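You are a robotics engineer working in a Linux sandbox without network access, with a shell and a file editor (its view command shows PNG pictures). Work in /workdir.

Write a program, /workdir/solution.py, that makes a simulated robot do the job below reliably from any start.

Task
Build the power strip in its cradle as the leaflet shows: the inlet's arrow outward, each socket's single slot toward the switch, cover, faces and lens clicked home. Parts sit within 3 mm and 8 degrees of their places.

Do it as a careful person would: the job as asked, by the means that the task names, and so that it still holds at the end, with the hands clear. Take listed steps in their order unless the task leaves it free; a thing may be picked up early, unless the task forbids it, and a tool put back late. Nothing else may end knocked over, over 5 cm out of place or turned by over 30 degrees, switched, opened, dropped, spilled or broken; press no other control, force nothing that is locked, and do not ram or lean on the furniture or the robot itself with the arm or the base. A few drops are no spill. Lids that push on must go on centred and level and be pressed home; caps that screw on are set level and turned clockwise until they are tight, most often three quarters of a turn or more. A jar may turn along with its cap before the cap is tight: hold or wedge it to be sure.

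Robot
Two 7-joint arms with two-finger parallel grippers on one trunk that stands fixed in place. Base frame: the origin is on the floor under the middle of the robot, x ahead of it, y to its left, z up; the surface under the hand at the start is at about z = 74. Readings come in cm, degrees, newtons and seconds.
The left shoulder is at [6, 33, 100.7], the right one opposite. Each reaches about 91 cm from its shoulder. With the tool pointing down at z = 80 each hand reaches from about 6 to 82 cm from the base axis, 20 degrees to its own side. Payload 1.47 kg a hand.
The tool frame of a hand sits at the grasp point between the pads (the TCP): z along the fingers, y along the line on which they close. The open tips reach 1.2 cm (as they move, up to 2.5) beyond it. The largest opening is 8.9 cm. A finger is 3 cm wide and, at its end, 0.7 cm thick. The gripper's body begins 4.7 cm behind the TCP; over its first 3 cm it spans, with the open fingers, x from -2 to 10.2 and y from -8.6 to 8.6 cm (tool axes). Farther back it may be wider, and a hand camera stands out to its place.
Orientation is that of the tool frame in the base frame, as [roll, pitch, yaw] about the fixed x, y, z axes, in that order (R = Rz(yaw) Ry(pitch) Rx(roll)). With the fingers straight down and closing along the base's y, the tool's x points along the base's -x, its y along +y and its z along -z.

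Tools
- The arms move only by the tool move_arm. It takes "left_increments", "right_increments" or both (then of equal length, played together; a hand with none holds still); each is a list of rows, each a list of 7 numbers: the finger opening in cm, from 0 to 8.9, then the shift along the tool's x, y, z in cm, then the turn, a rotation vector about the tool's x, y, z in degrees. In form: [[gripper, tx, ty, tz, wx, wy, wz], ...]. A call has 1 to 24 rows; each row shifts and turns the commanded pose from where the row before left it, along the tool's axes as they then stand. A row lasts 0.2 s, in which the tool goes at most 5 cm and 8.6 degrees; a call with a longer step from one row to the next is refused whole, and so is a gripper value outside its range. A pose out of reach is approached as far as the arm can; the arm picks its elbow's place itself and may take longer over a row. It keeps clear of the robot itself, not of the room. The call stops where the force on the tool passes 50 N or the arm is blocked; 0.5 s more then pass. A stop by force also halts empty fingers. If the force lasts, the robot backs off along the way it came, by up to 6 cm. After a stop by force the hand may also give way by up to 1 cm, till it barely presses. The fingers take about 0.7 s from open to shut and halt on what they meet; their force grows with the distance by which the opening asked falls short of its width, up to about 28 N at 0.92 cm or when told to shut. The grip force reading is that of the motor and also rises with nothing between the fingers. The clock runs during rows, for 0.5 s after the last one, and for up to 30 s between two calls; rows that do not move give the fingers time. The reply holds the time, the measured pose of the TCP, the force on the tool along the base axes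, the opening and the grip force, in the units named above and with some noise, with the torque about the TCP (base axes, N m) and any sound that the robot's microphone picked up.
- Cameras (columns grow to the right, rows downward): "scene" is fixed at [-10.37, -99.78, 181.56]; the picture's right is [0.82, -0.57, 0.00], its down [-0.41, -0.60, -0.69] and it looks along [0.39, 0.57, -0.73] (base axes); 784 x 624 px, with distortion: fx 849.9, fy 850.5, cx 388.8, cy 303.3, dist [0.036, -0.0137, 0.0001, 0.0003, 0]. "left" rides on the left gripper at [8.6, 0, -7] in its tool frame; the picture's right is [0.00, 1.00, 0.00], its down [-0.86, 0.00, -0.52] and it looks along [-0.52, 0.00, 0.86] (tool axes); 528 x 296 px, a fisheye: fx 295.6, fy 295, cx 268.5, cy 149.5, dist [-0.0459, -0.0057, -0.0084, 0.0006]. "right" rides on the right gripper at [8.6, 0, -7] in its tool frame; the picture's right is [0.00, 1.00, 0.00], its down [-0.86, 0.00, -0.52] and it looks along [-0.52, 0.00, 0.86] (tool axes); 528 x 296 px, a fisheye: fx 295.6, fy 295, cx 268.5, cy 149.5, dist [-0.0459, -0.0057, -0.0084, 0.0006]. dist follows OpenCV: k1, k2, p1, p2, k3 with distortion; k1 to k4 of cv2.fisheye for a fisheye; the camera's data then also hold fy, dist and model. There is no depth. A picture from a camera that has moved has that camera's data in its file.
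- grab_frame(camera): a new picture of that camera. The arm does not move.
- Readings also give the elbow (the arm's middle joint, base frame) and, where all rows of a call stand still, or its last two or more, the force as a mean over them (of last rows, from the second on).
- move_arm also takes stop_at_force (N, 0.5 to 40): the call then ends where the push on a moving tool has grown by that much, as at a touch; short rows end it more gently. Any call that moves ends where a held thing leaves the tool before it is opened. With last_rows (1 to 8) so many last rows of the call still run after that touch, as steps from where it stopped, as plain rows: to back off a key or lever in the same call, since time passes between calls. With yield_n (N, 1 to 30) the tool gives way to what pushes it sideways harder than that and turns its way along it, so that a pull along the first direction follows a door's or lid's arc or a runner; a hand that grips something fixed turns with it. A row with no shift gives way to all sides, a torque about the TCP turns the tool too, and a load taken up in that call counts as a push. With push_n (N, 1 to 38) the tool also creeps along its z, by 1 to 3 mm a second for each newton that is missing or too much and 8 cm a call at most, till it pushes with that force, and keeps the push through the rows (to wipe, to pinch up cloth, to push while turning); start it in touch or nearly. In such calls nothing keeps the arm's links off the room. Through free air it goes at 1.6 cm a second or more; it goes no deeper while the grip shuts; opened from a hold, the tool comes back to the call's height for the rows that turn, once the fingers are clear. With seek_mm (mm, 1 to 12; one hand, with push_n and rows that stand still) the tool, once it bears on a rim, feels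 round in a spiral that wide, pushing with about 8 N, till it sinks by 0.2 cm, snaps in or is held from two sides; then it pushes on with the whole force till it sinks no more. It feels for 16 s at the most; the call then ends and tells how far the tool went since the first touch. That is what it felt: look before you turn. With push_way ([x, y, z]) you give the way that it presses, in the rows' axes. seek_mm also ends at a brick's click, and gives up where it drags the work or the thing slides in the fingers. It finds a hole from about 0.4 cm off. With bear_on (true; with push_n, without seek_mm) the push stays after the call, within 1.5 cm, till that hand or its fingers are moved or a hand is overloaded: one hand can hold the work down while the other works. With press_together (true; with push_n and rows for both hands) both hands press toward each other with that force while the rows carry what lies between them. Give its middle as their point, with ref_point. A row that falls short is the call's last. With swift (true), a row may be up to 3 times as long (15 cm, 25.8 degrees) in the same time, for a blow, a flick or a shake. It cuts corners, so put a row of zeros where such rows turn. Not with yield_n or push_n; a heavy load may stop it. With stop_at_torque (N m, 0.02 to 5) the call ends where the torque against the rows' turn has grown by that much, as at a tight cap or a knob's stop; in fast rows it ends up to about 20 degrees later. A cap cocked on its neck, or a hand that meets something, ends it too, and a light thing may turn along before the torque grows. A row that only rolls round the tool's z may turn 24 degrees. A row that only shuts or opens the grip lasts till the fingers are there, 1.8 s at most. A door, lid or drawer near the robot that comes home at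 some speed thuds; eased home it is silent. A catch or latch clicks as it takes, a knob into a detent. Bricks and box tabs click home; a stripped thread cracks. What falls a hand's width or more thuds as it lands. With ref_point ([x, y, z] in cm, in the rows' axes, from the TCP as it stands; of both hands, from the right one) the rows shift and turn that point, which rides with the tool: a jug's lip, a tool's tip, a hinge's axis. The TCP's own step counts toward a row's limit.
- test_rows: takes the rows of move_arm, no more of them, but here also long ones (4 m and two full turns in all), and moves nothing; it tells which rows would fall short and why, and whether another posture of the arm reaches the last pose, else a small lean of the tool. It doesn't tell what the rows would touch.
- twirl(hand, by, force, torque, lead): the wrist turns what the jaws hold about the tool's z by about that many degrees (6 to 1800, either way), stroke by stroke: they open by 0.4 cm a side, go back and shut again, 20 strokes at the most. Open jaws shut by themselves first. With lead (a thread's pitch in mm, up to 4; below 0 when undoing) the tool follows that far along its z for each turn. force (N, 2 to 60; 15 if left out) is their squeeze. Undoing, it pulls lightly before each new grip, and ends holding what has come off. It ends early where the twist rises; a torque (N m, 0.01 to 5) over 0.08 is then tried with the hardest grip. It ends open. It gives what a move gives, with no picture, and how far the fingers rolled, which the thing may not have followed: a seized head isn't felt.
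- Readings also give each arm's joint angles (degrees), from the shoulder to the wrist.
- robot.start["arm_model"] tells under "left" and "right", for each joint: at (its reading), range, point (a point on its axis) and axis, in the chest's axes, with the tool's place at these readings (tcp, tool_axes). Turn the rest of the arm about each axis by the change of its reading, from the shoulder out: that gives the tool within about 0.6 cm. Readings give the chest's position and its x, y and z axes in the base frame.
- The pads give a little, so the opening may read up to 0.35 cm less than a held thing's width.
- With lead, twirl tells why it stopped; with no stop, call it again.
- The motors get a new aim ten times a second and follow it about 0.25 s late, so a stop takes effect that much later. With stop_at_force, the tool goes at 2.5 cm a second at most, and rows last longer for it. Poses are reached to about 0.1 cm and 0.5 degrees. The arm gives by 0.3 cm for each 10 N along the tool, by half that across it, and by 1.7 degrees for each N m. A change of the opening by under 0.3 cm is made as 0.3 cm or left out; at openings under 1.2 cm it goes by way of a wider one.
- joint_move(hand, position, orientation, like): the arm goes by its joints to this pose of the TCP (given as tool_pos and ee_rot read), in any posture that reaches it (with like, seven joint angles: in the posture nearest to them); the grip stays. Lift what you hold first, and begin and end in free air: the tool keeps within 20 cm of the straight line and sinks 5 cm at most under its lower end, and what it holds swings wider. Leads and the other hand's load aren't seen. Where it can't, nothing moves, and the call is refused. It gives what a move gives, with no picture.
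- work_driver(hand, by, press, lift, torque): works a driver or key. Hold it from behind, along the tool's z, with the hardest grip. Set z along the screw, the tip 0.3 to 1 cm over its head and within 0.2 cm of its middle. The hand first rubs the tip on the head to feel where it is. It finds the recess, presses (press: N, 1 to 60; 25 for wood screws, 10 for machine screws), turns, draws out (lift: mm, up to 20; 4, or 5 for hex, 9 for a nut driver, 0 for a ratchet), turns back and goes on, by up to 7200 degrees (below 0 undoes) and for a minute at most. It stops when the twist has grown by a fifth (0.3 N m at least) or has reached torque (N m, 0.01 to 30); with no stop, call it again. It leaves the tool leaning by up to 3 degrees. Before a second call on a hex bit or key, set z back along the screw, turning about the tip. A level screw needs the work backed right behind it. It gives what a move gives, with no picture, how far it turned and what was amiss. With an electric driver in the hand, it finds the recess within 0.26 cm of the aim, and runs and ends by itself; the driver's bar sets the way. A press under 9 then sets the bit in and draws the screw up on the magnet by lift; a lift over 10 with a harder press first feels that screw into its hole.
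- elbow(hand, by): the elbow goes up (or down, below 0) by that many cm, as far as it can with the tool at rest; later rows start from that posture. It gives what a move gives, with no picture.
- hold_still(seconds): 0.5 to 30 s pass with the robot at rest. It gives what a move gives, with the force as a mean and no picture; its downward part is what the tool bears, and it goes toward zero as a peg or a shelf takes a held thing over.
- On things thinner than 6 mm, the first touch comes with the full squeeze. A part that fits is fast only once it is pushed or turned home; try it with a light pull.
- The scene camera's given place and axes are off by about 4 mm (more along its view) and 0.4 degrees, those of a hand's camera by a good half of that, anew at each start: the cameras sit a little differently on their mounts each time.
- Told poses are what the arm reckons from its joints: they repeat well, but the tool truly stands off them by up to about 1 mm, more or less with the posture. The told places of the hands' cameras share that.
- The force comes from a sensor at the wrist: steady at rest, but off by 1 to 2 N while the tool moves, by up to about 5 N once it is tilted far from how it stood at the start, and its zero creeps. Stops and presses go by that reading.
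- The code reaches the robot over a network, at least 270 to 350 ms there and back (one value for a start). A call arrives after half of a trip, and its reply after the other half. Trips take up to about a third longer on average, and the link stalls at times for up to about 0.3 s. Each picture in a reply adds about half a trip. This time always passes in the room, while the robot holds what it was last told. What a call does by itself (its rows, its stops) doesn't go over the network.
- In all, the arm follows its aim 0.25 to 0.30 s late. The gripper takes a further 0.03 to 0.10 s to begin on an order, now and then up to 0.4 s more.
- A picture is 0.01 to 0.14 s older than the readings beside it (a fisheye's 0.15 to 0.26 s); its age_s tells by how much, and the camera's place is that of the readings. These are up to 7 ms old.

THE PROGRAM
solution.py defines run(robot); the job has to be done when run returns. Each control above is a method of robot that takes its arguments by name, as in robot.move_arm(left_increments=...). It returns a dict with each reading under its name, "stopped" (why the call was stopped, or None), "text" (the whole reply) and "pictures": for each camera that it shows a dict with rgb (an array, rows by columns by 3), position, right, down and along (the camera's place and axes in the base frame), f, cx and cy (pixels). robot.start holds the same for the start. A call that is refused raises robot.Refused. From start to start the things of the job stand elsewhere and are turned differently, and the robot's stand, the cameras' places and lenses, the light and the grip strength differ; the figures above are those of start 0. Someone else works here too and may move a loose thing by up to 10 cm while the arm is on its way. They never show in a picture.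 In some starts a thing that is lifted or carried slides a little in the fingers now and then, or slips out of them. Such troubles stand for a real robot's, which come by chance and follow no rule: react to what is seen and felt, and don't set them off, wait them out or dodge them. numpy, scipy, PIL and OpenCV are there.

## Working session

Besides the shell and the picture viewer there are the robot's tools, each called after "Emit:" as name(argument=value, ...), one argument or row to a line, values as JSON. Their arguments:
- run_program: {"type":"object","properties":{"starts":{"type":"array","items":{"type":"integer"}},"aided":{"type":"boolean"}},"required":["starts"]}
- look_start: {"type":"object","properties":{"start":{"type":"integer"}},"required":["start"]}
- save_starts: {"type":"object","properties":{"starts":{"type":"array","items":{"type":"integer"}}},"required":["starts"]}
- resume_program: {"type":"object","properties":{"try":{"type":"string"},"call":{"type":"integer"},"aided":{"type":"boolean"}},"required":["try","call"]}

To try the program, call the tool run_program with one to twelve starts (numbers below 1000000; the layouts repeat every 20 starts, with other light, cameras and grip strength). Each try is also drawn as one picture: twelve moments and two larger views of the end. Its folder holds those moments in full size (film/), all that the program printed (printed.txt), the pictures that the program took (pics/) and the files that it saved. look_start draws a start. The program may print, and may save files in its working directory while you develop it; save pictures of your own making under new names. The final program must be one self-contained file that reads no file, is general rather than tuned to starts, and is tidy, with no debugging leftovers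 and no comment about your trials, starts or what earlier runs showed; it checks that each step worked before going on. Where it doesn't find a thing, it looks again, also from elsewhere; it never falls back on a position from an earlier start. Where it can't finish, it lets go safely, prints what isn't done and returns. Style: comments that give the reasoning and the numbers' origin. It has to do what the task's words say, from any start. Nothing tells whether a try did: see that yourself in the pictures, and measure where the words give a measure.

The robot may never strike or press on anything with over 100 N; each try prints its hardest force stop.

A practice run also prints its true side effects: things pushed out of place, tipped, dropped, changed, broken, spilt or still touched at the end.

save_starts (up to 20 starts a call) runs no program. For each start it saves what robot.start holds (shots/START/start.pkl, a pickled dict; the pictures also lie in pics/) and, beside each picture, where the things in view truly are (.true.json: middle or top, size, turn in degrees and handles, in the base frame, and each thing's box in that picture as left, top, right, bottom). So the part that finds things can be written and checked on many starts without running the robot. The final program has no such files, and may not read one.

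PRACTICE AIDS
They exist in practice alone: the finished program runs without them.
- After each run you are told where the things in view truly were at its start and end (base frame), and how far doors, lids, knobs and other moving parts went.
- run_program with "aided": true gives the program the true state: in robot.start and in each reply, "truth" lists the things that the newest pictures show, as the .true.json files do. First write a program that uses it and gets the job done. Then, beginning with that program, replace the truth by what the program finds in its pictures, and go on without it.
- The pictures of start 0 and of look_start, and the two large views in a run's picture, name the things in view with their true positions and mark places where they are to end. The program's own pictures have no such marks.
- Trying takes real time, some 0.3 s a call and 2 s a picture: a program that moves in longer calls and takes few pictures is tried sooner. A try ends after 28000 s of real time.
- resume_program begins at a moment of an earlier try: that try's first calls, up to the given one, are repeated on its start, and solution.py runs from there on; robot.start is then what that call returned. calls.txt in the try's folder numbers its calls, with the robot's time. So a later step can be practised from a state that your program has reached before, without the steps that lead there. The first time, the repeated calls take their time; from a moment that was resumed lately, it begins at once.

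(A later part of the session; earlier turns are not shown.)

```bash
cd /workdir && cat src/d_find.py src/e_arm.py
```

```text
# --------------------------------------------------------------------------------------------------
# Finding things: their coloured outlines are tried on a picture that is laid out on the table top
# --------------------------------------------------------------------------------------------------

def colour_classes(image):
    """One class for each pixel. The blue table top serves as the grey card for the colour cast."""
    blue = image[(image[..., 2] > 1.5 * image[..., 0]) & (image[..., 2] > 50)]
    if len(blue) > 3000:
        image = image * (np.float32([57, 92, 129]) / np.median(blue, 0))
    r, g, b = image.transpose(2, 0, 1)
    tests = [(b > 1.5 * r) & (b > 1.15 * g) & (b > 62), (r > 1.85 * g) & (r > 70), (g > 1.4 * r) & (g > 1.15 * b),
             (r > 1.45 * b) & (g > 1.15 * b), image.max(2) < 88]
    labels = np.select(tests, [TABLE, RED, GREEN, AMBER, DARK], LIGHT).astype(np.uint8)
    fringe = (labels == LIGHT) & grown(labels == TABLE, 2)  # a strong colour blurred into the blue looks grey
    for colour in (RED, GREEN, AMBER):
        labels[fringe & grown(labels == colour, 1)] = colour
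    return labels


def grown(mask, pixels):
    size = 2 * int(round(pixels)) + 1
    return cv2.dilate(mask.astype(np.uint8), cv2.getStructuringElement(cv2.MORPH_ELLIPSE, (size, size))) > 0


NO_EDGE = 0.2  # support under this speaks against an edge
Match = collections.namedtuple("Match", "gain share table in_view free thing")


class TopView:
    """A view's colour classes as a camera in its place would see them looking straight down.

    Columns go along the base's x, rows along its y; 0 stands for what the picture does not show.
    """
    HALF, FOCAL = 330, 220.0  # pixels; sight lines flatter than 34 degrees are left out

    def __init__(self, view, level, outline=None):
        self.view, self.level, self.eye = view, level, view.pose[:3, 3]
        self.scale = self.FOCAL / (self.eye[2] - level)  # pixels to the cm on the table
        labels = colour_classes(view.image)
        for solid in view.fingers.solids:
            corners = view.project(apply(view.tool, solid)).astype(np.int32)
            cv2.fillConvexPoly(labels, cv2.convexHull(corners), 0)
        labels[grown(labels == 0, 4)] = 0
        grid = np.dstack(np.meshgrid(*[np.arange(2 * self.HALF)] * 2))
        uv = view.project(self.on_table(grid)).astype(np.float32)
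        self.labels = cv2.remap(labels, uv, None, cv2.INTER_NEAREST)
        self.inside = np.zeros(self.labels.shape, np.uint8)  # within the table's outline
        if outline is not None:
            cv2.fillConvexPoly(self.inside, self.cast(np.insert(outline, 2, level, axis=1)).astype(np.int32), 1)

    def on_table(self, pixels):
        xy = (np.asarray(pixels) - self.HALF) / self.scale + self.eye[:2]
        return np.concatenate([xy, np.full_like(xy[..., :1], self.level)], -1)

    def cast(self, points):
        d = points - self.eye
        return d[..., :2] / np.maximum(-d[..., 2:], 1.0) * self.FOCAL + self.HALF

    def paint(self, thing, step=1, margin=0):
        """The thing's colours as they should show, at every step-th pixel, and where that patch begins."""
        solids = [apply(thing.pose, corners) for corners, _ in thing.kind.paint]
        shadows = [self.cast(s) for s in solids]
        low = np.floor(np.vstack(shadows).min(0)).astype(int) - margin * step
        size = ((np.vstack(shadows).max(0) - low) // step).astype(int) + margin + 2
        fine = np.zeros(3 * size[::-1], np.uint8)
        eye = apply(inv(thing.pose), self.eye)
        for n, ((corners, colour), shadow) in enumerate(zip(thing.kind.paint, shadows)):
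            behind = n > 0 and hidden(thing.kind.shape.planes[:1], eye, corners.mean(0)[None])[0]
            layer = np.zeros_like(fine)
            cv2.fillConvexPoly(layer, cv2.convexHull(((shadow - low) * 48 / step + 16).astype(np.int32)), 1, shift=4)
            fine[(layer > 0) & ((fine == 0) | (not behind))] = colour
        return fine[1::3, 1::3], low

    def covers(self, thing):
        return norm(thing.middle - self.eye) < 2.2 * (self.eye[2] - self.level) + thing.kind.length / 2

    def over_table(self, thing):
        foot = np.append(thing.middle[:2], self.level)
        return sample(self.inside, self.cast(foot)[None])[0] > 0

    def take(self, thing):
        """Mark the thing's pixels as accounted for."""
        if self.covers(thing):
            patch, low = self.paint(thing, margin=8)
            rows, columns = np.nonzero(grown(patch > 0, min(8, 1 + 0.25 * self.scale)))
            rows, columns = (np.clip(a, 0, 2 * self.HALF - 1) for a in (rows + low[1], columns + low[0]))
            self.labels[rows, columns] = np.where(self.labels[rows, columns] > TABLE, TAKEN, self.labels[rows, columns])

    def match(self, thing, radius=0.0, detail=6.0):
        """Slide the thing by up to radius to where its colours fit best, at about detail pixels to the cm.

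        gain is the cm2 of the right colour less those of a wrong one, and share that as a part of its
        outline. in_view is the part of it that the picture covers; table is the part of that, and free the
        part of its rim, where the table shows.
        """
        step = max(1, int(round(self.scale / detail)))
        rim = 1 + int(0.4 * self.scale / step + thing.kind.length / 25)
        patch, low = self.paint(thing, step, rim + 3)
        slack = int(np.ceil(radius * self.scale / step))
        window = np.c_[step * np.eye(2), low - slack * step], [n + 2 * slack for n in patch.shape[::-1]]
        seen, inside = (cv2.warpAffine(image, *window, flags=cv2.INTER_NEAREST | cv2.WARP_INVERSE_MAP)
                        for image in (self.labels, self.inside))
        known = (seen > 0) & (seen != TAKEN)

        def tally(values, mask):
            return cv2.matchTemplate(values.astype(np.float32), mask.astype(np.float32), cv2.TM_CCORR)

        # Colour that goes on past the outline counts against the thing; its marks count double.
        ring, main = grown(patch > 0, rim) & (patch == 0), thing.kind.paint[0][1]
        gain = -0.5 * tally(known & (seen != TABLE) & (inside > 0), ring)
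        for colour in {colour for _, colour in thing.kind.paint}:
            gain += tally(known * np.where(seen & colour > 0, 1, -1), patch == colour) * (1 if colour & (main | TABLE) else 2)
        row, column = np.unravel_index(gain.argmax(), gain.shape)
        there, inside = (a[row:row + patch.shape[0], column:column + patch.shape[1]] for a in (seen, inside))
        per_cm = self.FOCAL / (self.eye[2] - thing.middle[2]) / step
        pose = shift((column - slack) / per_cm, (row - slack) / per_cm) @ thing.pose
        area = max(((patch > 0) & (there != TAKEN)).sum(), 0.5 * (patch > 0).sum(), 1)
        beyond = there[grown(patch > 0, rim + 2) & ~ring & (patch == 0) & (inside > 0)]
        body, outline = there[(patch > 0) & (patch & TABLE == 0)], (patch > 0) | ring
        return Match(gain[row, column] / per_cm ** 2, gain[row, column] / area,
                     (body == TABLE).sum() / max((body > 0).sum(), 1), (there[outline] > 0).sum() / max(outline.sum(), 1),
                     np.isin(beyond[beyond > 0], (TABLE, TAKEN)).sum() / max((beyond > 0).sum(), 1),
                     Thing(thing.kind, pose, norm(thing.middle - self.eye)))

    def best_match(self, kind, pixel):
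        """The best of all turns of a thing of that kind near the pixel: coarsely first, then finely."""
        long = kind.length > 9
        spot = self.on_table(pixel)
        spot += (self.eye - spot) * kind.middle[2] / (self.eye[2] - self.level)
        thing = Thing(kind, shift(spot[0], spot[1], self.level))
        pitch = 6.0 if long else 20.0
        rounds = [(np.arange(0, 180, pitch), *((9.0, 1.7) if long else (2.5, 4.0))), ((0, 180), 7.0 if long else 0.6, 4.0),
                  (np.arange(-2, 3) * pitch / 3, 0.6, 4.0 if long else 7.0)]
        for turns, slide, detail in rounds:
            turned = [Thing(kind, thing.moved([0, 0, 0, 0, 0, a])) for a in turns]
            best = max((self.match(t, slide, detail) for t in turned), key=lambda m: m.gain)
            thing = best.thing
            if best.share < 0.2 or best.free < 0.3:
                break
        return best

    def seeds(self, kinds):
        """Places on the table where a colour is not accounted for, with the kinds that could be there."""
        found = []
        for colour in (LIGHT, DARK, AMBER, RED, GREEN):
            blobs = cv2.morphologyEx(((self.labels == colour) & (self.inside > 0)).astype(np.uint8),
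                                     cv2.MORPH_OPEN, np.ones((2, 2)))
            count, number, stats, _ = cv2.connectedComponentsWithStats(blobs)
            areas = stats[:, cv2.CC_STAT_AREA] / self.scale ** 2
            for n in np.flatnonzero(areas[1:] > 0.7) + 1:
                pixels = np.argwhere(number == n)[:, ::-1]
                fits = [k for k in kinds if k.telltale & colour and (areas[n] > 4 if k.length > 9 else areas[n] < 70)]
                for group, cell in (([k for k in fits if k.length > 9], 14.0), ([k for k in fits if k.length < 9], 6.0)):
                    # A large patch may be several things that touch, so it is tried piece by piece.
                    pieces = np.ceil((np.ptp(pixels, axis=0) + 1) / (cell * self.scale))
                    index = ((pixels - pixels.min(0)) * pieces // (np.ptp(pixels, axis=0) + 1)) @ (1, 100)
                    for i in np.unique(index) if group else ():
                        found.append((areas[n] + 1e4 * (cell > 9), colour, pixels[index == i], group))
        return [f[1:] for f in sorted(found, key=lambda f: -f[0])]

    def find(self, kinds):
        """The things of these kinds that lie wholly in view and are not yet accounted for."""
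        things = []
        for colour, pixels, group in self.seeds(kinds):
            pixels = pixels[self.labels[pixels[:, 1], pixels[:, 0]] == colour]
            if len(pixels) < 0.7 * self.scale ** 2:
                continue
            matches = [self.best_match(kind, pixels.mean(0)) for kind in group]
            matches = sorted((m for m in matches if min(m.share, m.free) > 0.3), key=lambda m: -m.gain)
            long = group[0].length > 9
            for match in matches[:1 + long]:  # shell and cover have the same outline
                if all(np.greater((match.share, match.in_view, match.free), (0.6, 0.92, 0.75) if long else (0.3, 0.98, 0.55))):
                    thing = sharpened([match.thing], [self.view])
                    edges = edge_support(self.view, thing)
                    dbg_find(self.view, thing, match, edges)  #D
                    # The less sure the colours are, the more of the edges have to be there.
                    if len(edges) > 12 and edges.mean() > max(0.35, (1.3 if long else 1.0) - match.share):
                        things.append(thing)
                        self.take(thing)
                        break
        return things


def fit_thing(thing, view, slack=0.35, height=0.0):
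    """The thing moved so that its edges lie on the picture's: its ends by about slack, and height in z."""
    yaw, tilt = np.minimum(8.0, np.degrees(1.4 * np.array([slack, height]) / thing.kind.length))
    back = inv(view.pose)
    x, _ = fit_edges([(view, thing.kind.shape, lambda x: back @ thing.moved(x))],
                     np.maximum([slack, slack, height, tilt, tilt, yaw], 1e-4))
    fitted = Thing(thing.kind, thing.moved(x), thing.seen_from)
    if thing.kind.length > 9 and cross_support(view, fitted)[1] < 0.55:
        # Long edges say nothing of where a thing is along them, so it is slid pixel by pixel.
        step = norm(fitted.middle - view.pose[:3, 3]) / view.data["f"]
        slid = [Thing(thing.kind, fitted.pose @ shift(by), thing.seen_from) for by in np.arange(-2.6, 2.6, step)]
        return max(slid + [fitted], key=lambda t: cross_support(view, t)[0] + (t is fitted))
    return fitted


def cross_support(view, thing):
    """For the edges across a long thing: what they speak for it in all, and their mean support."""
    index, _, uv, normal = seen_edges(view, thing.kind.shape, inv(view.pose) @ thing.pose)
    across = np.abs(thing.kind.shape.tangents[index, 0]) < 0.5
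    points = support(view, uv[across], normal[across])
    return (points - NO_EDGE).sum(), points.sum() / max(len(points), 1)


def edge_support(view, thing):
    return support(view, *seen_edges(view, thing.kind.shape, inv(view.pose) @ thing.pose)[2:])


def shows(view, thing):
    """Whether the picture has the thing's edges: a true fit scores 0.5 to 0.9, a false one under 0.3."""
    points = edge_support(view, thing)
    if thing.kind is RAIL and norm(thing.middle - view.pose[:3, 3]) < 26 and cross_support(view, thing)[0] < 3:
        return False  # from near by, a rail's ends and copper bands give 5 or more
    return len(points) > 12 and points.mean() > 0.38


def sharpened(things, views):
    """The likeliest of the things in its likeliest turn, fitted to the first view.

    Outlines hardly tell turns and ways to lie apart, but pockets, holes, slots, bevels and the arrow do.
    """
    tries = []
    for thing in things:
        for angle in range(0, 360 // thing.kind.turns, 180 if thing.kind.length > 9 else 90):
            first = fit_thing(Thing(thing.kind, thing.moved([0, 0, 0, 0, 0, angle]), thing.seen_from), views[0])
            fits = [first] + [fit_thing(first, view) for view in views[1:]]
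            tries.append((sum((edge_support(*pair) - NO_EDGE).sum() for pair in zip(views, fits)), first))
    dbg_tries(tries, views)  #D
    return max(tries, key=lambda pair: pair[0])[1]


# --------------------------------------------------------------------------------------------------
# The arms
# --------------------------------------------------------------------------------------------------

OPEN = 8.9


class Trouble(Exception):
    """A step did not work out; the text says how."""


class NoWay(Trouble):
    """A hand cannot get to where it was sent."""


class Slip(Trouble):
    def __init__(self, kind, where):
        super().__init__(f"the {kind.name} slipped out of the fingers")
        self.part, self.where = kind.part, where


class Kinematics:
    """One arm, from robot.start["arm_model"], used with its elbow straight up (third joint at 0)."""

    def __init__(self, start, hand):
        model = start["arm_model"][hand]
        chest = np.eye(4)
        chest[:3, :3] = np.array(start["chest axes"], float).T
        chest[:3, 3] = start["chest position"]
        self.at = np.array(model["at"], float)
        self.limits = np.array(model["range"], float)
        self.points = apply(chest, model["point"])
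        self.axes = np.array(model["axis"], float) @ chest[:3, :3].T
        self.axes /= norm(self.axes, axis=1, keepdims=True)
        self.tool = shift(*model["tcp"])
        self.tool[:3, :3] = Rotation.from_matrix(np.array(model["tool_axes"], float).T).as_matrix()
        self.tool = chest @ self.tool
        self.shoulder = self.points[0]

    def forward(self, q):
        """The tool's pose, and a point and the axis of each joint."""
        steps = Rotation.from_rotvec(self.axes * np.radians(q - self.at)[:, None]).as_matrix()
        T, points, axes = np.eye(4), np.zeros((7, 3)), np.zeros((7, 3))
        for i, step in enumerate(steps):
            points[i], axes[i] = apply(T, self.points[i]), T[:3, :3] @ self.axes[i]
            T[:3, 3] = points[i] - T[:3, :3] @ step @ self.points[i]
            T[:3, :3] = T[:3, :3] @ step
        return T @ self.tool, points, axes

    def azimuth(self, T):
        d = T[:3, 3] - self.shoulder
        return np.degrees(np.arctan2(d[1], d[0]))

    def solve(self, T):
        """Joint angles for the pose, or None (damped least squares from a half-bent arm)."""
        q = np.array([self.azimuth(T) * self.axes[0, 2], 0, 0, 100, 0, 80, 0.0])
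        now, _, axes = self.forward(q)
        q[6] = wrap((heading(T) - heading(now)) * np.sign(axes[6, 2]))
        for _ in range(20):
            now, points, axes = self.forward(q)
            error = np.r_[T[:3, 3] - now[:3, 3], 30 * cv2.Rodrigues(T[:3, :3] @ now[:3, :3].T)[0][:, 0]]
            if norm(error) < 0.05:
                return wrap(q)
            J = np.vstack([np.cross(axes, now[:3, 3] - points).T, 30 * axes.T])
            J[:, 2] = 0
            step = np.degrees(J.T @ np.linalg.solve(J @ J.T + 0.5 * np.eye(6), error))
            q += step * min(1.0, 25 / np.abs(step).max())
        return None

    def reaches(self, T, spare=1.0):
        """Whether all joints stay inside their range, with degrees to spare for a drifted elbow.

        The elbow is straight at 23 degrees, and the wrist would flip round where its bend passes 0. The
        robot halts a wrist that comes within some 9 cm of the line through its shoulders.
        """
        if abs(wrap(heading(T) - self.azimuth(T))) < 14 * spare:
            return False
        q, margins = self.solve(T), spare * np.array([10, 5, 0, 4, 10, 5, 17])
        if q is None or (q < self.limits[:, 0] + margins).any() or (q > self.limits[:, 1] - margins).any():
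            return False
        ahead, aside, above = self.forward(q)[1][5] - self.shoulder * (1, 0, 1)
        clear = ahead + np.clip(above - 12, 0, 5) > 11 + 3 * spare or abs(aside) > 52
        return clear and q[3] > 28 + 12 * spare and q[5] > 4 + 6 * spare


def reading_pose(reply, hand):
    T = shift(*reply[hand + "_tool_pos"])
    T[:3, :3] = Rotation.from_euler("xyz", reply[hand + "_ee_rot"], degrees=True).as_matrix()
    return T


def between(a, b, step=4.8):
    """Poses from a to b on a straight line, in steps that one row can take."""
    move, rotation = b[:3, 3] - a[:3, 3], untwist(inv(a) @ b)[3:]
    n = int(max(norm(move) / step, norm(rotation) / 8.2)) + 1
    return [shift(*(move * i / n)) @ a @ turn(*(rotation * i / n)) for i in range(1, n + 1)]


class Arm:
    def __init__(self, robot, hand):
        self.robot, self.hand = robot, hand
        self.side = 1 if hand == "left" else -1
        self.kinematics = Kinematics(robot.start, hand)
        self.lens = np.zeros(6)
        self.load = None  # (thing, its pose in the tool's frame) while the fingers hold it
        self.held_width = 0.0
        self.snapped = False  # whether a snap has been heard since the last grasp
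        self.read(robot.start)
        self.aim, self.opening = self.pose, min(self.width, OPEN)
        self.mount = inv(self.pose) @ told_pose(robot.start["pictures"][hand])

    def read(self, reply):
        self.reply, self.pose = reply, reading_pose(reply, self.hand)
        self.width = reply[self.hand + "_gripper_width"]
        self.force = np.array(reply[self.hand + "_wrist_force"], float)  #D
        self.snapped |= "snap" in str(reply.get("heard"))
        self.joints = np.array(reply[self.hand + "_joint angles"], float)

    def look(self):
        return View(self.robot.grab_frame(camera=self.hand)["pictures"][self.hand], self)

    def play(self, poses, **options):
        """Send the tool through the poses, one row each. Gives the reason if it was stopped."""
        steps = [untwist(inv(a) @ b) for a, b in zip([self.aim] + poses, poses)]
        for first in range(0, len(steps), 24):
            rows = [[float(v) for v in (self.opening, *step)] for step in steps[first:first + 24]]
            self.read(self.robot.move_arm(**{self.hand + "_increments": rows}, **options))
            self.aim = poses[first + len(rows) - 1]
            dbg_move(self, rows, options)  #D
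            off = untwist(inv(self.pose) @ self.aim)
            stopped = self.reply["stopped"] or (norm(off[:3]) > 1.2 or norm(off[3:]) > 3) and "the arm fell short"
            if stopped:
                break
        # Rows count from the commanded pose, which is not told. The arm leaves steps under 0.08 cm and
        # 0.5 degrees for later, so that much of the difference from the reading is still owed.
        if stopped and "stop_at_force" in options:
            self.aim = shift(z=self.pose[2, 3] - self.aim[2, 3]) @ self.aim
        elif stopped:
            self.aim = self.pose
        elif norm(steps[-1][:3]) > 0.1:
            self.aim = self.pose @ turn(*np.clip(off[3:], -0.4, 0.4))
        if self.load and (self.width < self.held_width - 0.25 or "left the tool" in str(stopped)):
            (thing, held), self.load, self.aim = self.load, None, self.pose
            raise Slip(thing.kind, (self.pose @ held)[:3, 3])
        return stopped

    def go(self, poses, **options):
        """The same where nothing should be in the way."""
        stopped = self.play(poses, **options)
        if stopped:
            raise Trouble(f"the {self.hand} hand was stopped: {stopped}")

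    def rise(self, by):
        self.go(between(self.aim, shift(z=by) @ self.aim, 2.5))

    def grip(self, opening):
        self.opening = float(np.clip(opening, 0.0, OPEN))
        self.play([self.aim])

    def sink(self, T, force, beyond=0.0, step=0.5):
        """Line up over T and go down to it, or beyond it, till the push has grown by force.

        Gives how far above T the tool is then.
        """
        over = shift(z=self.aim[2, 3] - T[2, 3] - 0.15) @ T
        self.play(between(self.aim, over) + between(over, shift(z=-beyond) @ T, step), stop_at_force=force)
        return self.pose[2, 3] - T[2, 3]

    def swing(self, T):
        """To the pose by the joints, which also puts the elbow back on top. For an empty hand, high up."""
        angles = Rotation.from_matrix(T[:3, :3]).as_euler("xyz", degrees=True)
        self.read(self.robot.joint_move(hand=self.hand, position=T[:3, 3].tolist(), orientation=angles.tolist(),
                                        like=self.kinematics.solve(T).tolist()))
        dbg("swing", self.hand, self.joints, self.reply["stopped"])  #D
        self.aim = self.pose

    def lift_elbow(self):
        """The elbow drifts sideways as the hand turns; on top it is clear of the table and the other arm."""
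        if abs(self.joints[2]) > 35:
            self.read(self.robot.elbow(hand=self.hand, by=40.0))
            dbg("elbow", self.joints, (self.pose - self.aim)[:3, 3], self.reply["stopped"])  #D

    def course(self, a, b):
        """Poses from a to b along a straight line, turning the way round that the last joint allows.

        That joint is at its stop where the camera faces the shoulder, so the hand's heading is counted
        from there, 0 to 360, and changes evenly.
        """
        azimuth = self.kinematics.azimuth
        round_a, round_b = ((heading(T) - azimuth(T)) % 360 for T in (a, b))
        path = []
        for t in np.linspace(0, 1, int(norm((b - a)[:3, 3]) / 4.5 + abs(round_b - round_a) / 30) + 2)[1:]:
            T = shift(*(a + (b - a) * t)[:3, 3])
            lean = lean_of(a) + (lean_of(b) - lean_of(a)) * t
            T = b if t == 1 else tool_pose(T[:3, 3], azimuth(T) + round_a + (round_b - round_a) * t, lean)
            path += between(path[-1] if path else a, T)
        return path
```

```bash
cd /workdir && cat src/f_bench.py src/g_hands.py
```

```text
# --------------------------------------------------------------------------------------------------
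# What is known of the table
# --------------------------------------------------------------------------------------------------

class Bench:
    CELL = 0.5
    SPOTS = np.dstack(np.meshgrid(np.arange(0, 125, CELL), np.arange(-100, 100, CELL), indexing="ij"))

    def __init__(self, level):
        self.level = level
        self.things = []
        self.bare = np.zeros(self.SPOTS.shape[:2], bool)  # where the table top has been seen
        self.stands = []  # tall things that are not of the kit, as shapes in the base frame
        self.upset = None  # the kind of part that may lie toppled, since one has fallen or gone missing

    def all_of(self, kind):
        return [t for t in self.things if t.kind.part is kind]

    def loose(self, kind):
        return [t for t in self.all_of(kind) if t.loose]

    def note_table(self, view):
        top = TopView(view, self.level)
        uv = top.cast(np.insert(self.SPOTS, 2, self.level, axis=2)).astype(np.float32)
        self.bare |= cv2.remap(top.labels, uv, None, cv2.INTER_NEAREST) == TABLE

    def outline(self):
        """The corners of the table top, as cells of the map."""
        seen = cv2.morphologyEx(self.bare.astype(np.uint8), cv2.MORPH_OPEN, np.ones((5, 5)))
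        if not seen.any():
            raise Trouble("the table was not seen")
        return cv2.convexHull(cv2.findNonZero(seen))[:, 0]

    def top_view(self, view):
        columns, rows = self.outline().T
        return TopView(view, self.level, self.SPOTS[rows, columns])

    def note_all(self, views):
        """Start from a set of pictures. The table's outline comes first, since it tells what lies on it."""
        for view in views:
            self.note_table(view)
        for view in views:
            self.note(view)
        self.mark_stands()

    def note(self, view, afresh=None):
        """Bring the list of things up to date with a picture; afresh is one to be found anew in it."""
        self.note_table(view)
        top = self.top_view(view)
        doubted = []
        for thing in sorted(self.things, key=lambda t: t.loose):
            distance, long = norm(thing.middle - top.eye), thing.kind.length > 9
            if thing.loose and top.covers(thing):
                match = top.match(thing)
                if match.in_view > (0.3 if long else 0.9) and match.table > 0.45:
                    self.things.remove(thing)
                    dbg("gone", thing.kind.name, thing.middle, match[:-1])  #D
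                    continue
                if not long and match.in_view > 0.99 and distance < (9 if thing is afresh else 0.75) * thing.seen_from:
                    self.things.remove(thing)
                    doubted.append(thing)
                    continue
            top.take(thing)
        self.look_on_rest(top)
        # Long things take long to look for, so that is done only while one is missing.
        kinds = [k for k in (CRADLE, SHELL, COVER, RAIL) if len(self.all_of(k)) < k.count]
        kinds += [RACK] * (RAIL in kinds and not self.all_of(REST))
        for thing in top.find(kinds + list(SMALL_KINDS) + (self.upset.toppled if self.upset else [])):
            self.add(thing, top)
        self.things += [t for t in doubted if t is not afresh and all(norm(t.middle - u.middle) > 2 for u in self.things)]
        dbg_view("note", view, self.things)  #D

    def look_on_rest(self, top):
        """For rails in the rest's two slots, where they begin, and where one that slips may drop back."""
        for rest, T in itertools.product(self.all_of(REST), ON_REST):
            rail = Thing(RAIL, rest.pose @ T, norm(rest.middle - top.eye))
            if len(self.all_of(RAIL)) < RAIL.count and top.covers(rail):
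                rail = fit_thing(rail, top.view)
                match = top.match(rail)
                if (match.in_view > 0.7 and match.table < 0.2 and shows(top.view, rail)
                        and all(norm(rail.middle - t.middle) > 3 for t in self.all_of(RAIL))):
                    self.things.append(rail)
                    top.take(rail)

    def add(self, thing, top):
        """Enter a find. Pieces of a long thing, or its shadow, may pass for a small part that cuts into it."""
        clash = [t for t in self.things if gap(t.kind.shape, t.pose, thing.kind.shape, thing.pose) < -0.15]
        if thing.kind.length > 9:
            self.things = [t for t in self.things if t not in clash or t.kind.length > 9 or not t.loose]
        elif any(t.kind.length > 9 for t in clash):
            return
        if thing.kind is RACK:
            self.things.append(Thing(REST, thing.pose, thing.seen_from))
            self.look_on_rest(top)
        elif top.over_table(thing) and all(norm(thing.middle - t.middle) > 1.2 for t in self.things):
            thing.doubtful = bool(self.upset and self.upset.toppled and self.upset.telltale & thing.kind.telltale)
            self.things.append(thing)

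    def identify(self, thing, views):
        """Put in the thing's place what pictures from all round show it to be, if anything."""
        self.things.remove(thing)
        top = self.top_view(views[0])
        for other in self.things:
            top.take(other)
        kinds = [k for k in [*SMALL_KINDS, RAIL, *self.upset.toppled]
                 if k.telltale & self.upset.telltale and (k.length > 9) == (thing.kind.length > 9)]
        guesses = [Thing(k, top.best_match(k, top.cast(thing.middle)).thing.pose) for k in kinds]
        best = sharpened(guesses or [Thing(thing.kind, thing.pose)], [view.behind(self.things) for view in views])
        for v in views: dbg_view("identify", v, [best])  #D
        if shows(views[0].behind(self.things), best):
            self.things.append(best)

    def mark_stands(self):
        """Any large piece of the table that nothing of the kit accounts for is taken for the leaflet's stand.

        It gets the stand's 35 cm of height, and leans away from the robot by 14 degrees (the stand's is 17).
        """
        unknown = np.zeros(self.bare.shape, np.uint8)
        cv2.fillConvexPoly(unknown, self.outline(), 1)
        unknown[self.bare] = 0
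        for thing in self.things:
            foot = apply(thing.pose, np.vstack(thing.kind.shape.solids))[:, :2] - self.SPOTS[0, 0]
            outline = cv2.convexHull((foot[:, ::-1] / self.CELL).round().astype(np.int32))
            cv2.fillConvexPoly(unknown, outline, 0)
            cv2.polylines(unknown, [outline], True, 0, 3)
        count, number = cv2.connectedComponents(cv2.morphologyEx(unknown, cv2.MORPH_OPEN, np.ones((15, 15))))
        self.stands = []
        for n in range(1, count):
            foot = self.SPOTS[number == n]
            hull = ConvexHull(foot)
            lengths = norm(np.diff(foot[hull.simplices], axis=1)[:, 0], axis=1)
            front = hull.equations[np.argmax(-lengths * hull.equations[:, 0])]
            foot = foot[hull.vertices]
            depth = -(foot @ front[:2] + front[2])
            crest = foot - np.maximum(35 * np.tan(np.radians(14)) - depth, 0)[:, None] * front[:2]
            solid = np.vstack([np.insert(foot, 2, self.level, axis=1), np.insert(crest, 2, self.level + 35, axis=1)])
            self.stands.append(Shape([solid], step=1.0))
            dbg("stand", foot.tolist(), front)  #D

    def table(self):
        """The map of bare table, without the specks in it."""
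        return cv2.morphologyEx(self.bare.astype(np.uint8), cv2.MORPH_CLOSE, np.ones((3, 3)))

    def clear_for(self, kind, pose, but=None):
        """Whether such a thing would lie wholly on bare table there, 2 cm from all else."""
        cells = ((apply(pose, kind.shape.points)[:, :2] - self.SPOTS[0, 0]) / self.CELL).round().astype(int)
        return (((cells >= 0) & (cells < self.bare.shape)).all() and self.table()[tuple(cells.T)].all()
                and self.room(kind.shape, pose, [but]) >= 2.0)

    def room_to_stands(self, shape, pose):
        return min([2.0] + [gap(stand, np.eye(4), shape, pose) for stand in self.stands])

    def room(self, shape, pose, skip=()):
        """How far a shape at that pose is from the nearest thing, up to 2 cm."""
        points = apply(pose, shape.points)
        low = points[points[:, 2] < self.level + 8]  # nothing of the kit stands higher
        near = [t for t in self.things if t not in skip
                and norm(low - t.middle, axis=1).min(initial=99) < 0.75 * t.kind.length + 2]
        return min([self.room_to_stands(shape, pose)] + [gap(t.kind.shape, t.pose, shape, pose) for t in near])


# --------------------------------------------------------------------------------------------------
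# Moving the hands about over the table, and taking stock of it
# --------------------------------------------------------------------------------------------------

TOUCH = 6.0  # newtons; the force reading is off by up to 2 while the tool moves
CLEAR = 7.0  # travelling height of the lowest point; the switch in the strip stands 5.5 cm high
DOWN = 31.0  # the lean at which a hand's camera looks straight down


class Hands:
    def __init__(self, robot):
        self.arms = [Arm(robot, "right"), Arm(robot, "left")]
        self.bench = Bench(74.0)  # the task's rough height, until a touch has measured it
        self.working = None  # the arm that is over the table; the other one waits at its side
        self.last_seen = {}  # for each kind of part, where to look first if one goes missing

    def bodies(self, arm, T):
        """The hand and what it holds, as (shape, pose), with the tool at T."""
        load = [(arm.load[0].kind.shape, T @ arm.load[1])] if arm.load else []
        return [(hand_shape(round(arm.opening if not load else arm.width, 1)), T)] + load

    def raised(self, arm, T, height=CLEAR):
        lowest = min(apply(pose, shape.points)[:, 2].min() for shape, pose in self.bodies(arm, T))
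        return shift(z=max(0.0, self.bench.level + height - lowest)) @ T

    def route(self, arm, start, end):
        """A way between two raised poses, or None. Where the leaflet or the arm's own limits are in the
        way, the hand first moves off to one side, and comes upright if it goes far."""

        def room(T):
            return min(self.bench.room_to_stands(*body) for body in self.bodies(arm, T))

        def free(*stops):
            path = sum((arm.course(a, b) for a, b in zip(stops, stops[1:]) if a is not b), [])
            return all(room(T) > need for T in path) and all(arm.kinematics.reaches(T, 0.3) for T in path[1::2]) and path

        def exits(T):
            stops = [self.raised(arm, tool_pose(T[:3, 3] + apply(turn(z=way), (by, 0, 0)), heading(T), lean_of(T) * (by < 15)))
                     for by in (8, 16, 30) for way in range(0, 360, 45)]
            return [T] + [stop for stop in stops if arm.kinematics.reaches(stop) and free(T, stop)]

        def length(stops):
            return norm(np.diff([T[:3, 3] for T in stops], axis=0), axis=1).sum()

        need = min(1.5, room(start) - 0.15, room(end) - 0.15)
        direct = free(start, end)
        if direct:
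            return direct
        detours = sorted(itertools.product([start], exits(start), exits(end), [end]), key=length)
        return next(filter(None, (free(*stops) for stops in detours[:150])), None)

    def travel(self, arm, T):
        """Straight up, then across to over T. One arm at a time works over the table."""
        if self.working not in (None, arm):
            self.park()
        self.working = arm
        start = self.raised(arm, arm.aim)
        if start[2, 3] > arm.aim[2, 3] + 0.3:
            arm.go(between(arm.aim, start, 2.5))
        path = self.route(arm, arm.aim, self.raised(arm, T))
        if path is None:
            raise NoWay(f"there is no free way for the {arm.hand} hand")
        start = arm.aim
        stopped = arm.play(path)
        arm.lift_elbow()
        if stopped:
            arm.go(arm.course(arm.aim, start))
            raise Trouble(f"the {arm.hand} hand was stopped: {stopped}")

    def waiting_pose(self, arm):
        spot = arm.kinematics.shoulder + (27, 17 * arm.side, 0)
        return tool_pose((spot[0], spot[1], self.bench.level + 32), arm.kinematics.azimuth(shift(*spot)) + 180)

    def park(self):
        if self.working:
            self.travel(self.working, self.waiting_pose(self.working))
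        self.working = None

    def look_from(self, arm, T):
        self.travel(arm, T)
        if arm.aim[2, 3] > T[2, 3] + 0.5 and arm.sink(T, TOUCH) > 0.4:
            raise Trouble("the hand met something on its way down to look")
        return arm.look()

    def viewpoint(self, arm, point, distance, around, lean):
        """The tool's pose that has the point in the middle of the picture, or None if it cannot be there.

        around is the hand's heading, counted from where its camera is on the shoulder's side.
        """
        T = tool_pose((0, 0, 0), arm.kinematics.azimuth(shift(*point)) + around, lean)
        T = shift(*(point - apply(T @ arm.mount, (0, 0, distance)))) @ T
        free = self.bench.room(hand_shape(OPEN), T) > 1.5
        return T if free and arm.kinematics.reaches(T) and arm.kinematics.reaches(self.raised(arm, T)) else None

    def survey(self):
        """Pictures straight down from 48 cm, where the fingertips pass over anything up to 35 cm high."""
        views = []
        for arm in self.arms:
            arm.opening = OPEN
            arm.rise(max(0.0, self.bench.level + 38 - arm.pose[2, 3]))
        for arm in sorted(self.arms, key=lambda a: -a.side * a.pose[1, 3]):
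            arm.swing(shift(z=6) @ self.waiting_pose(arm))
        for arm in self.arms[::-1]:
            # The fingers hide the near third of a picture, so one covers 32 cm along x and 80 along y.
            for x, y in ([(x, 27) for x in (27, 47, 67)] if arm.side > 0 else
                         [(x, -42) for x in (27, 47, 67)] + [(x, -10) for x in (67, 47, 27)]):
                point = np.array([x, y, self.bench.level])
                around = 180 - arm.kinematics.azimuth(shift(*point))
                T = self.viewpoint(arm, point, 48, around, DOWN if x > 30 else 15)
                if T is not None:
                    views.append(self.look_from(arm, T))
        self.bench.note_all(views)
        return views

    def look_at(self, point, distance, yaws, leans):
        """A picture with the point in its middle, by the nearer hand if it can; None if neither can."""
        arms = sorted(self.arms, key=lambda a: norm(a.kinematics.shoulder - point) - 15 * (a is self.working))
        for arm, lean, yaw in itertools.product(arms, leans, yaws):
            T = self.viewpoint(arm, point, distance, yaw - arm.kinematics.azimuth(shift(*point)), lean)
            if T is not None:
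                arm.opening = OPEN
                with contextlib.suppress(NoWay):
                    return self.look_from(arm, T)
        return None

    def resolve_doubts(self):
        """From one side a toppled part may be a plain box, so it is looked at over all four corners."""
        for thing in [t for t in self.bench.things if t.doubtful]:
            yaws = sorted((heading(thing.pose) + np.array([45, 135, 225, 315])) % 360)
            views = [self.look_at(thing.middle, 18 + 6 * (thing.kind.length > 9), [yaw], (-10, 5, 20)) for yaw in yaws]
            thing.doubtful = False
            if any(views):
                self.bench.identify(thing, list(filter(None, views)))

    def search(self, kind, near):
        """Look for one more thing of the kind from 30 cm, in ever wider rings round a place."""
        known, self.bench.upset = len(self.bench.all_of(kind)), kind
        grid = [np.array([x, y]) for x in (32, 50, 68, 82) for y in range(-70, 71, 20)]
        spots = [near[:2] + step for step in ((0, 0), (-8, 0), (8, 0))]
        for spot in spots + sorted(grid, key=lambda spot: norm(spot - near[:2])):
            view = self.look_at(np.append(spot, self.bench.level), 30 + 8 * (kind.length > 9),
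                                (180, 150, 210, 120, 240, 60, 300), (DOWN, 0, 55))
            if view:
                self.bench.note(view)
                self.resolve_doubts()
            if len(self.bench.all_of(kind)) > known:
                return
        raise Trouble(f"no {kind.name} was found")

    def touch_level(self, arm, cradle):
        """The table's height, from a touch of the shut fingertips on the cradle's plate."""
        spot = apply(cradle.pose, (-6, 0, PLATE + tip_reach(0)))
        T = tool_pose(spot, arm.kinematics.azimuth(shift(*spot)) + 180)
        arm.opening = 0.0
        self.travel(arm, T)
        arm.sink(shift(z=1.0) @ T, TOUCH)
        high = arm.sink(T, 3.0, beyond=1.0, step=0.1)
        dbg("level", arm.hand, high, arm.force)  #D
        arm.rise(3.0)
        arm.opening = OPEN
        if abs(high) > 0.8:
            raise Trouble("the cradle's plate was not felt")
        return self.bench.level + high

    def calibrate(self, arm, cradle, views):
        """Find how the camera truly sits on the hand, from the cradle seen from several sides and heights."""
        views = [v for v in views if v.arm is arm]
        for end, rounds in ((-14, (90, 180, 270)), (14, (240, 120))):
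            for around in rounds:
                T = self.viewpoint(arm, apply(cradle.pose, (end, 0, PLATE)), 15.5, around, 0)
                if T is not None:
                    with contextlib.suppress(NoWay):
                        views.append(self.look_from(arm, T))

        def placed(x):
            return cradle.moved([x[6], x[7], 0, 0, 0, x[8]])

        terms = [(v, CRADLE.shape, lambda x, told=v.told: inv(told @ twist(x[:6])) @ placed(x)) for v in views]
        x, fit = fit_edges(terms, [0.3] * 6 + [0.5, 0.5, 1.0])  # the task puts the mounting within 3 mm, 0.3 degrees
        arm.lens, cradle.pose = x[:6], placed(x)
        dbg("calibrated", arm.hand, x, fit, len(views), cradle.pose[:3, 3], heading(cradle.pose))  #D
        for v in views: dbg_view("cal", v, [cradle])  #D

    def take_stock(self):
        """Find everything, then measure the table's height and the cameras, and go over the pictures again."""
        views = self.survey()
        if not self.bench.all_of(CRADLE):
            self.search(CRADLE, np.array([50.0, 0.0]))
        cradle = self.bench.all_of(CRADLE)[0]
        level = self.touch_level(self.arms[0], cradle)
        cradle.pose = shift(z=level - self.bench.level) @ cradle.pose
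        for arm in self.arms[::-1]:
            self.calibrate(arm, cradle, views)
        self.bench = Bench(level)
        self.bench.things.append(cradle)
        self.bench.note_all(views)
        dbg_things(self.bench.things)  #D
        return cradle
```

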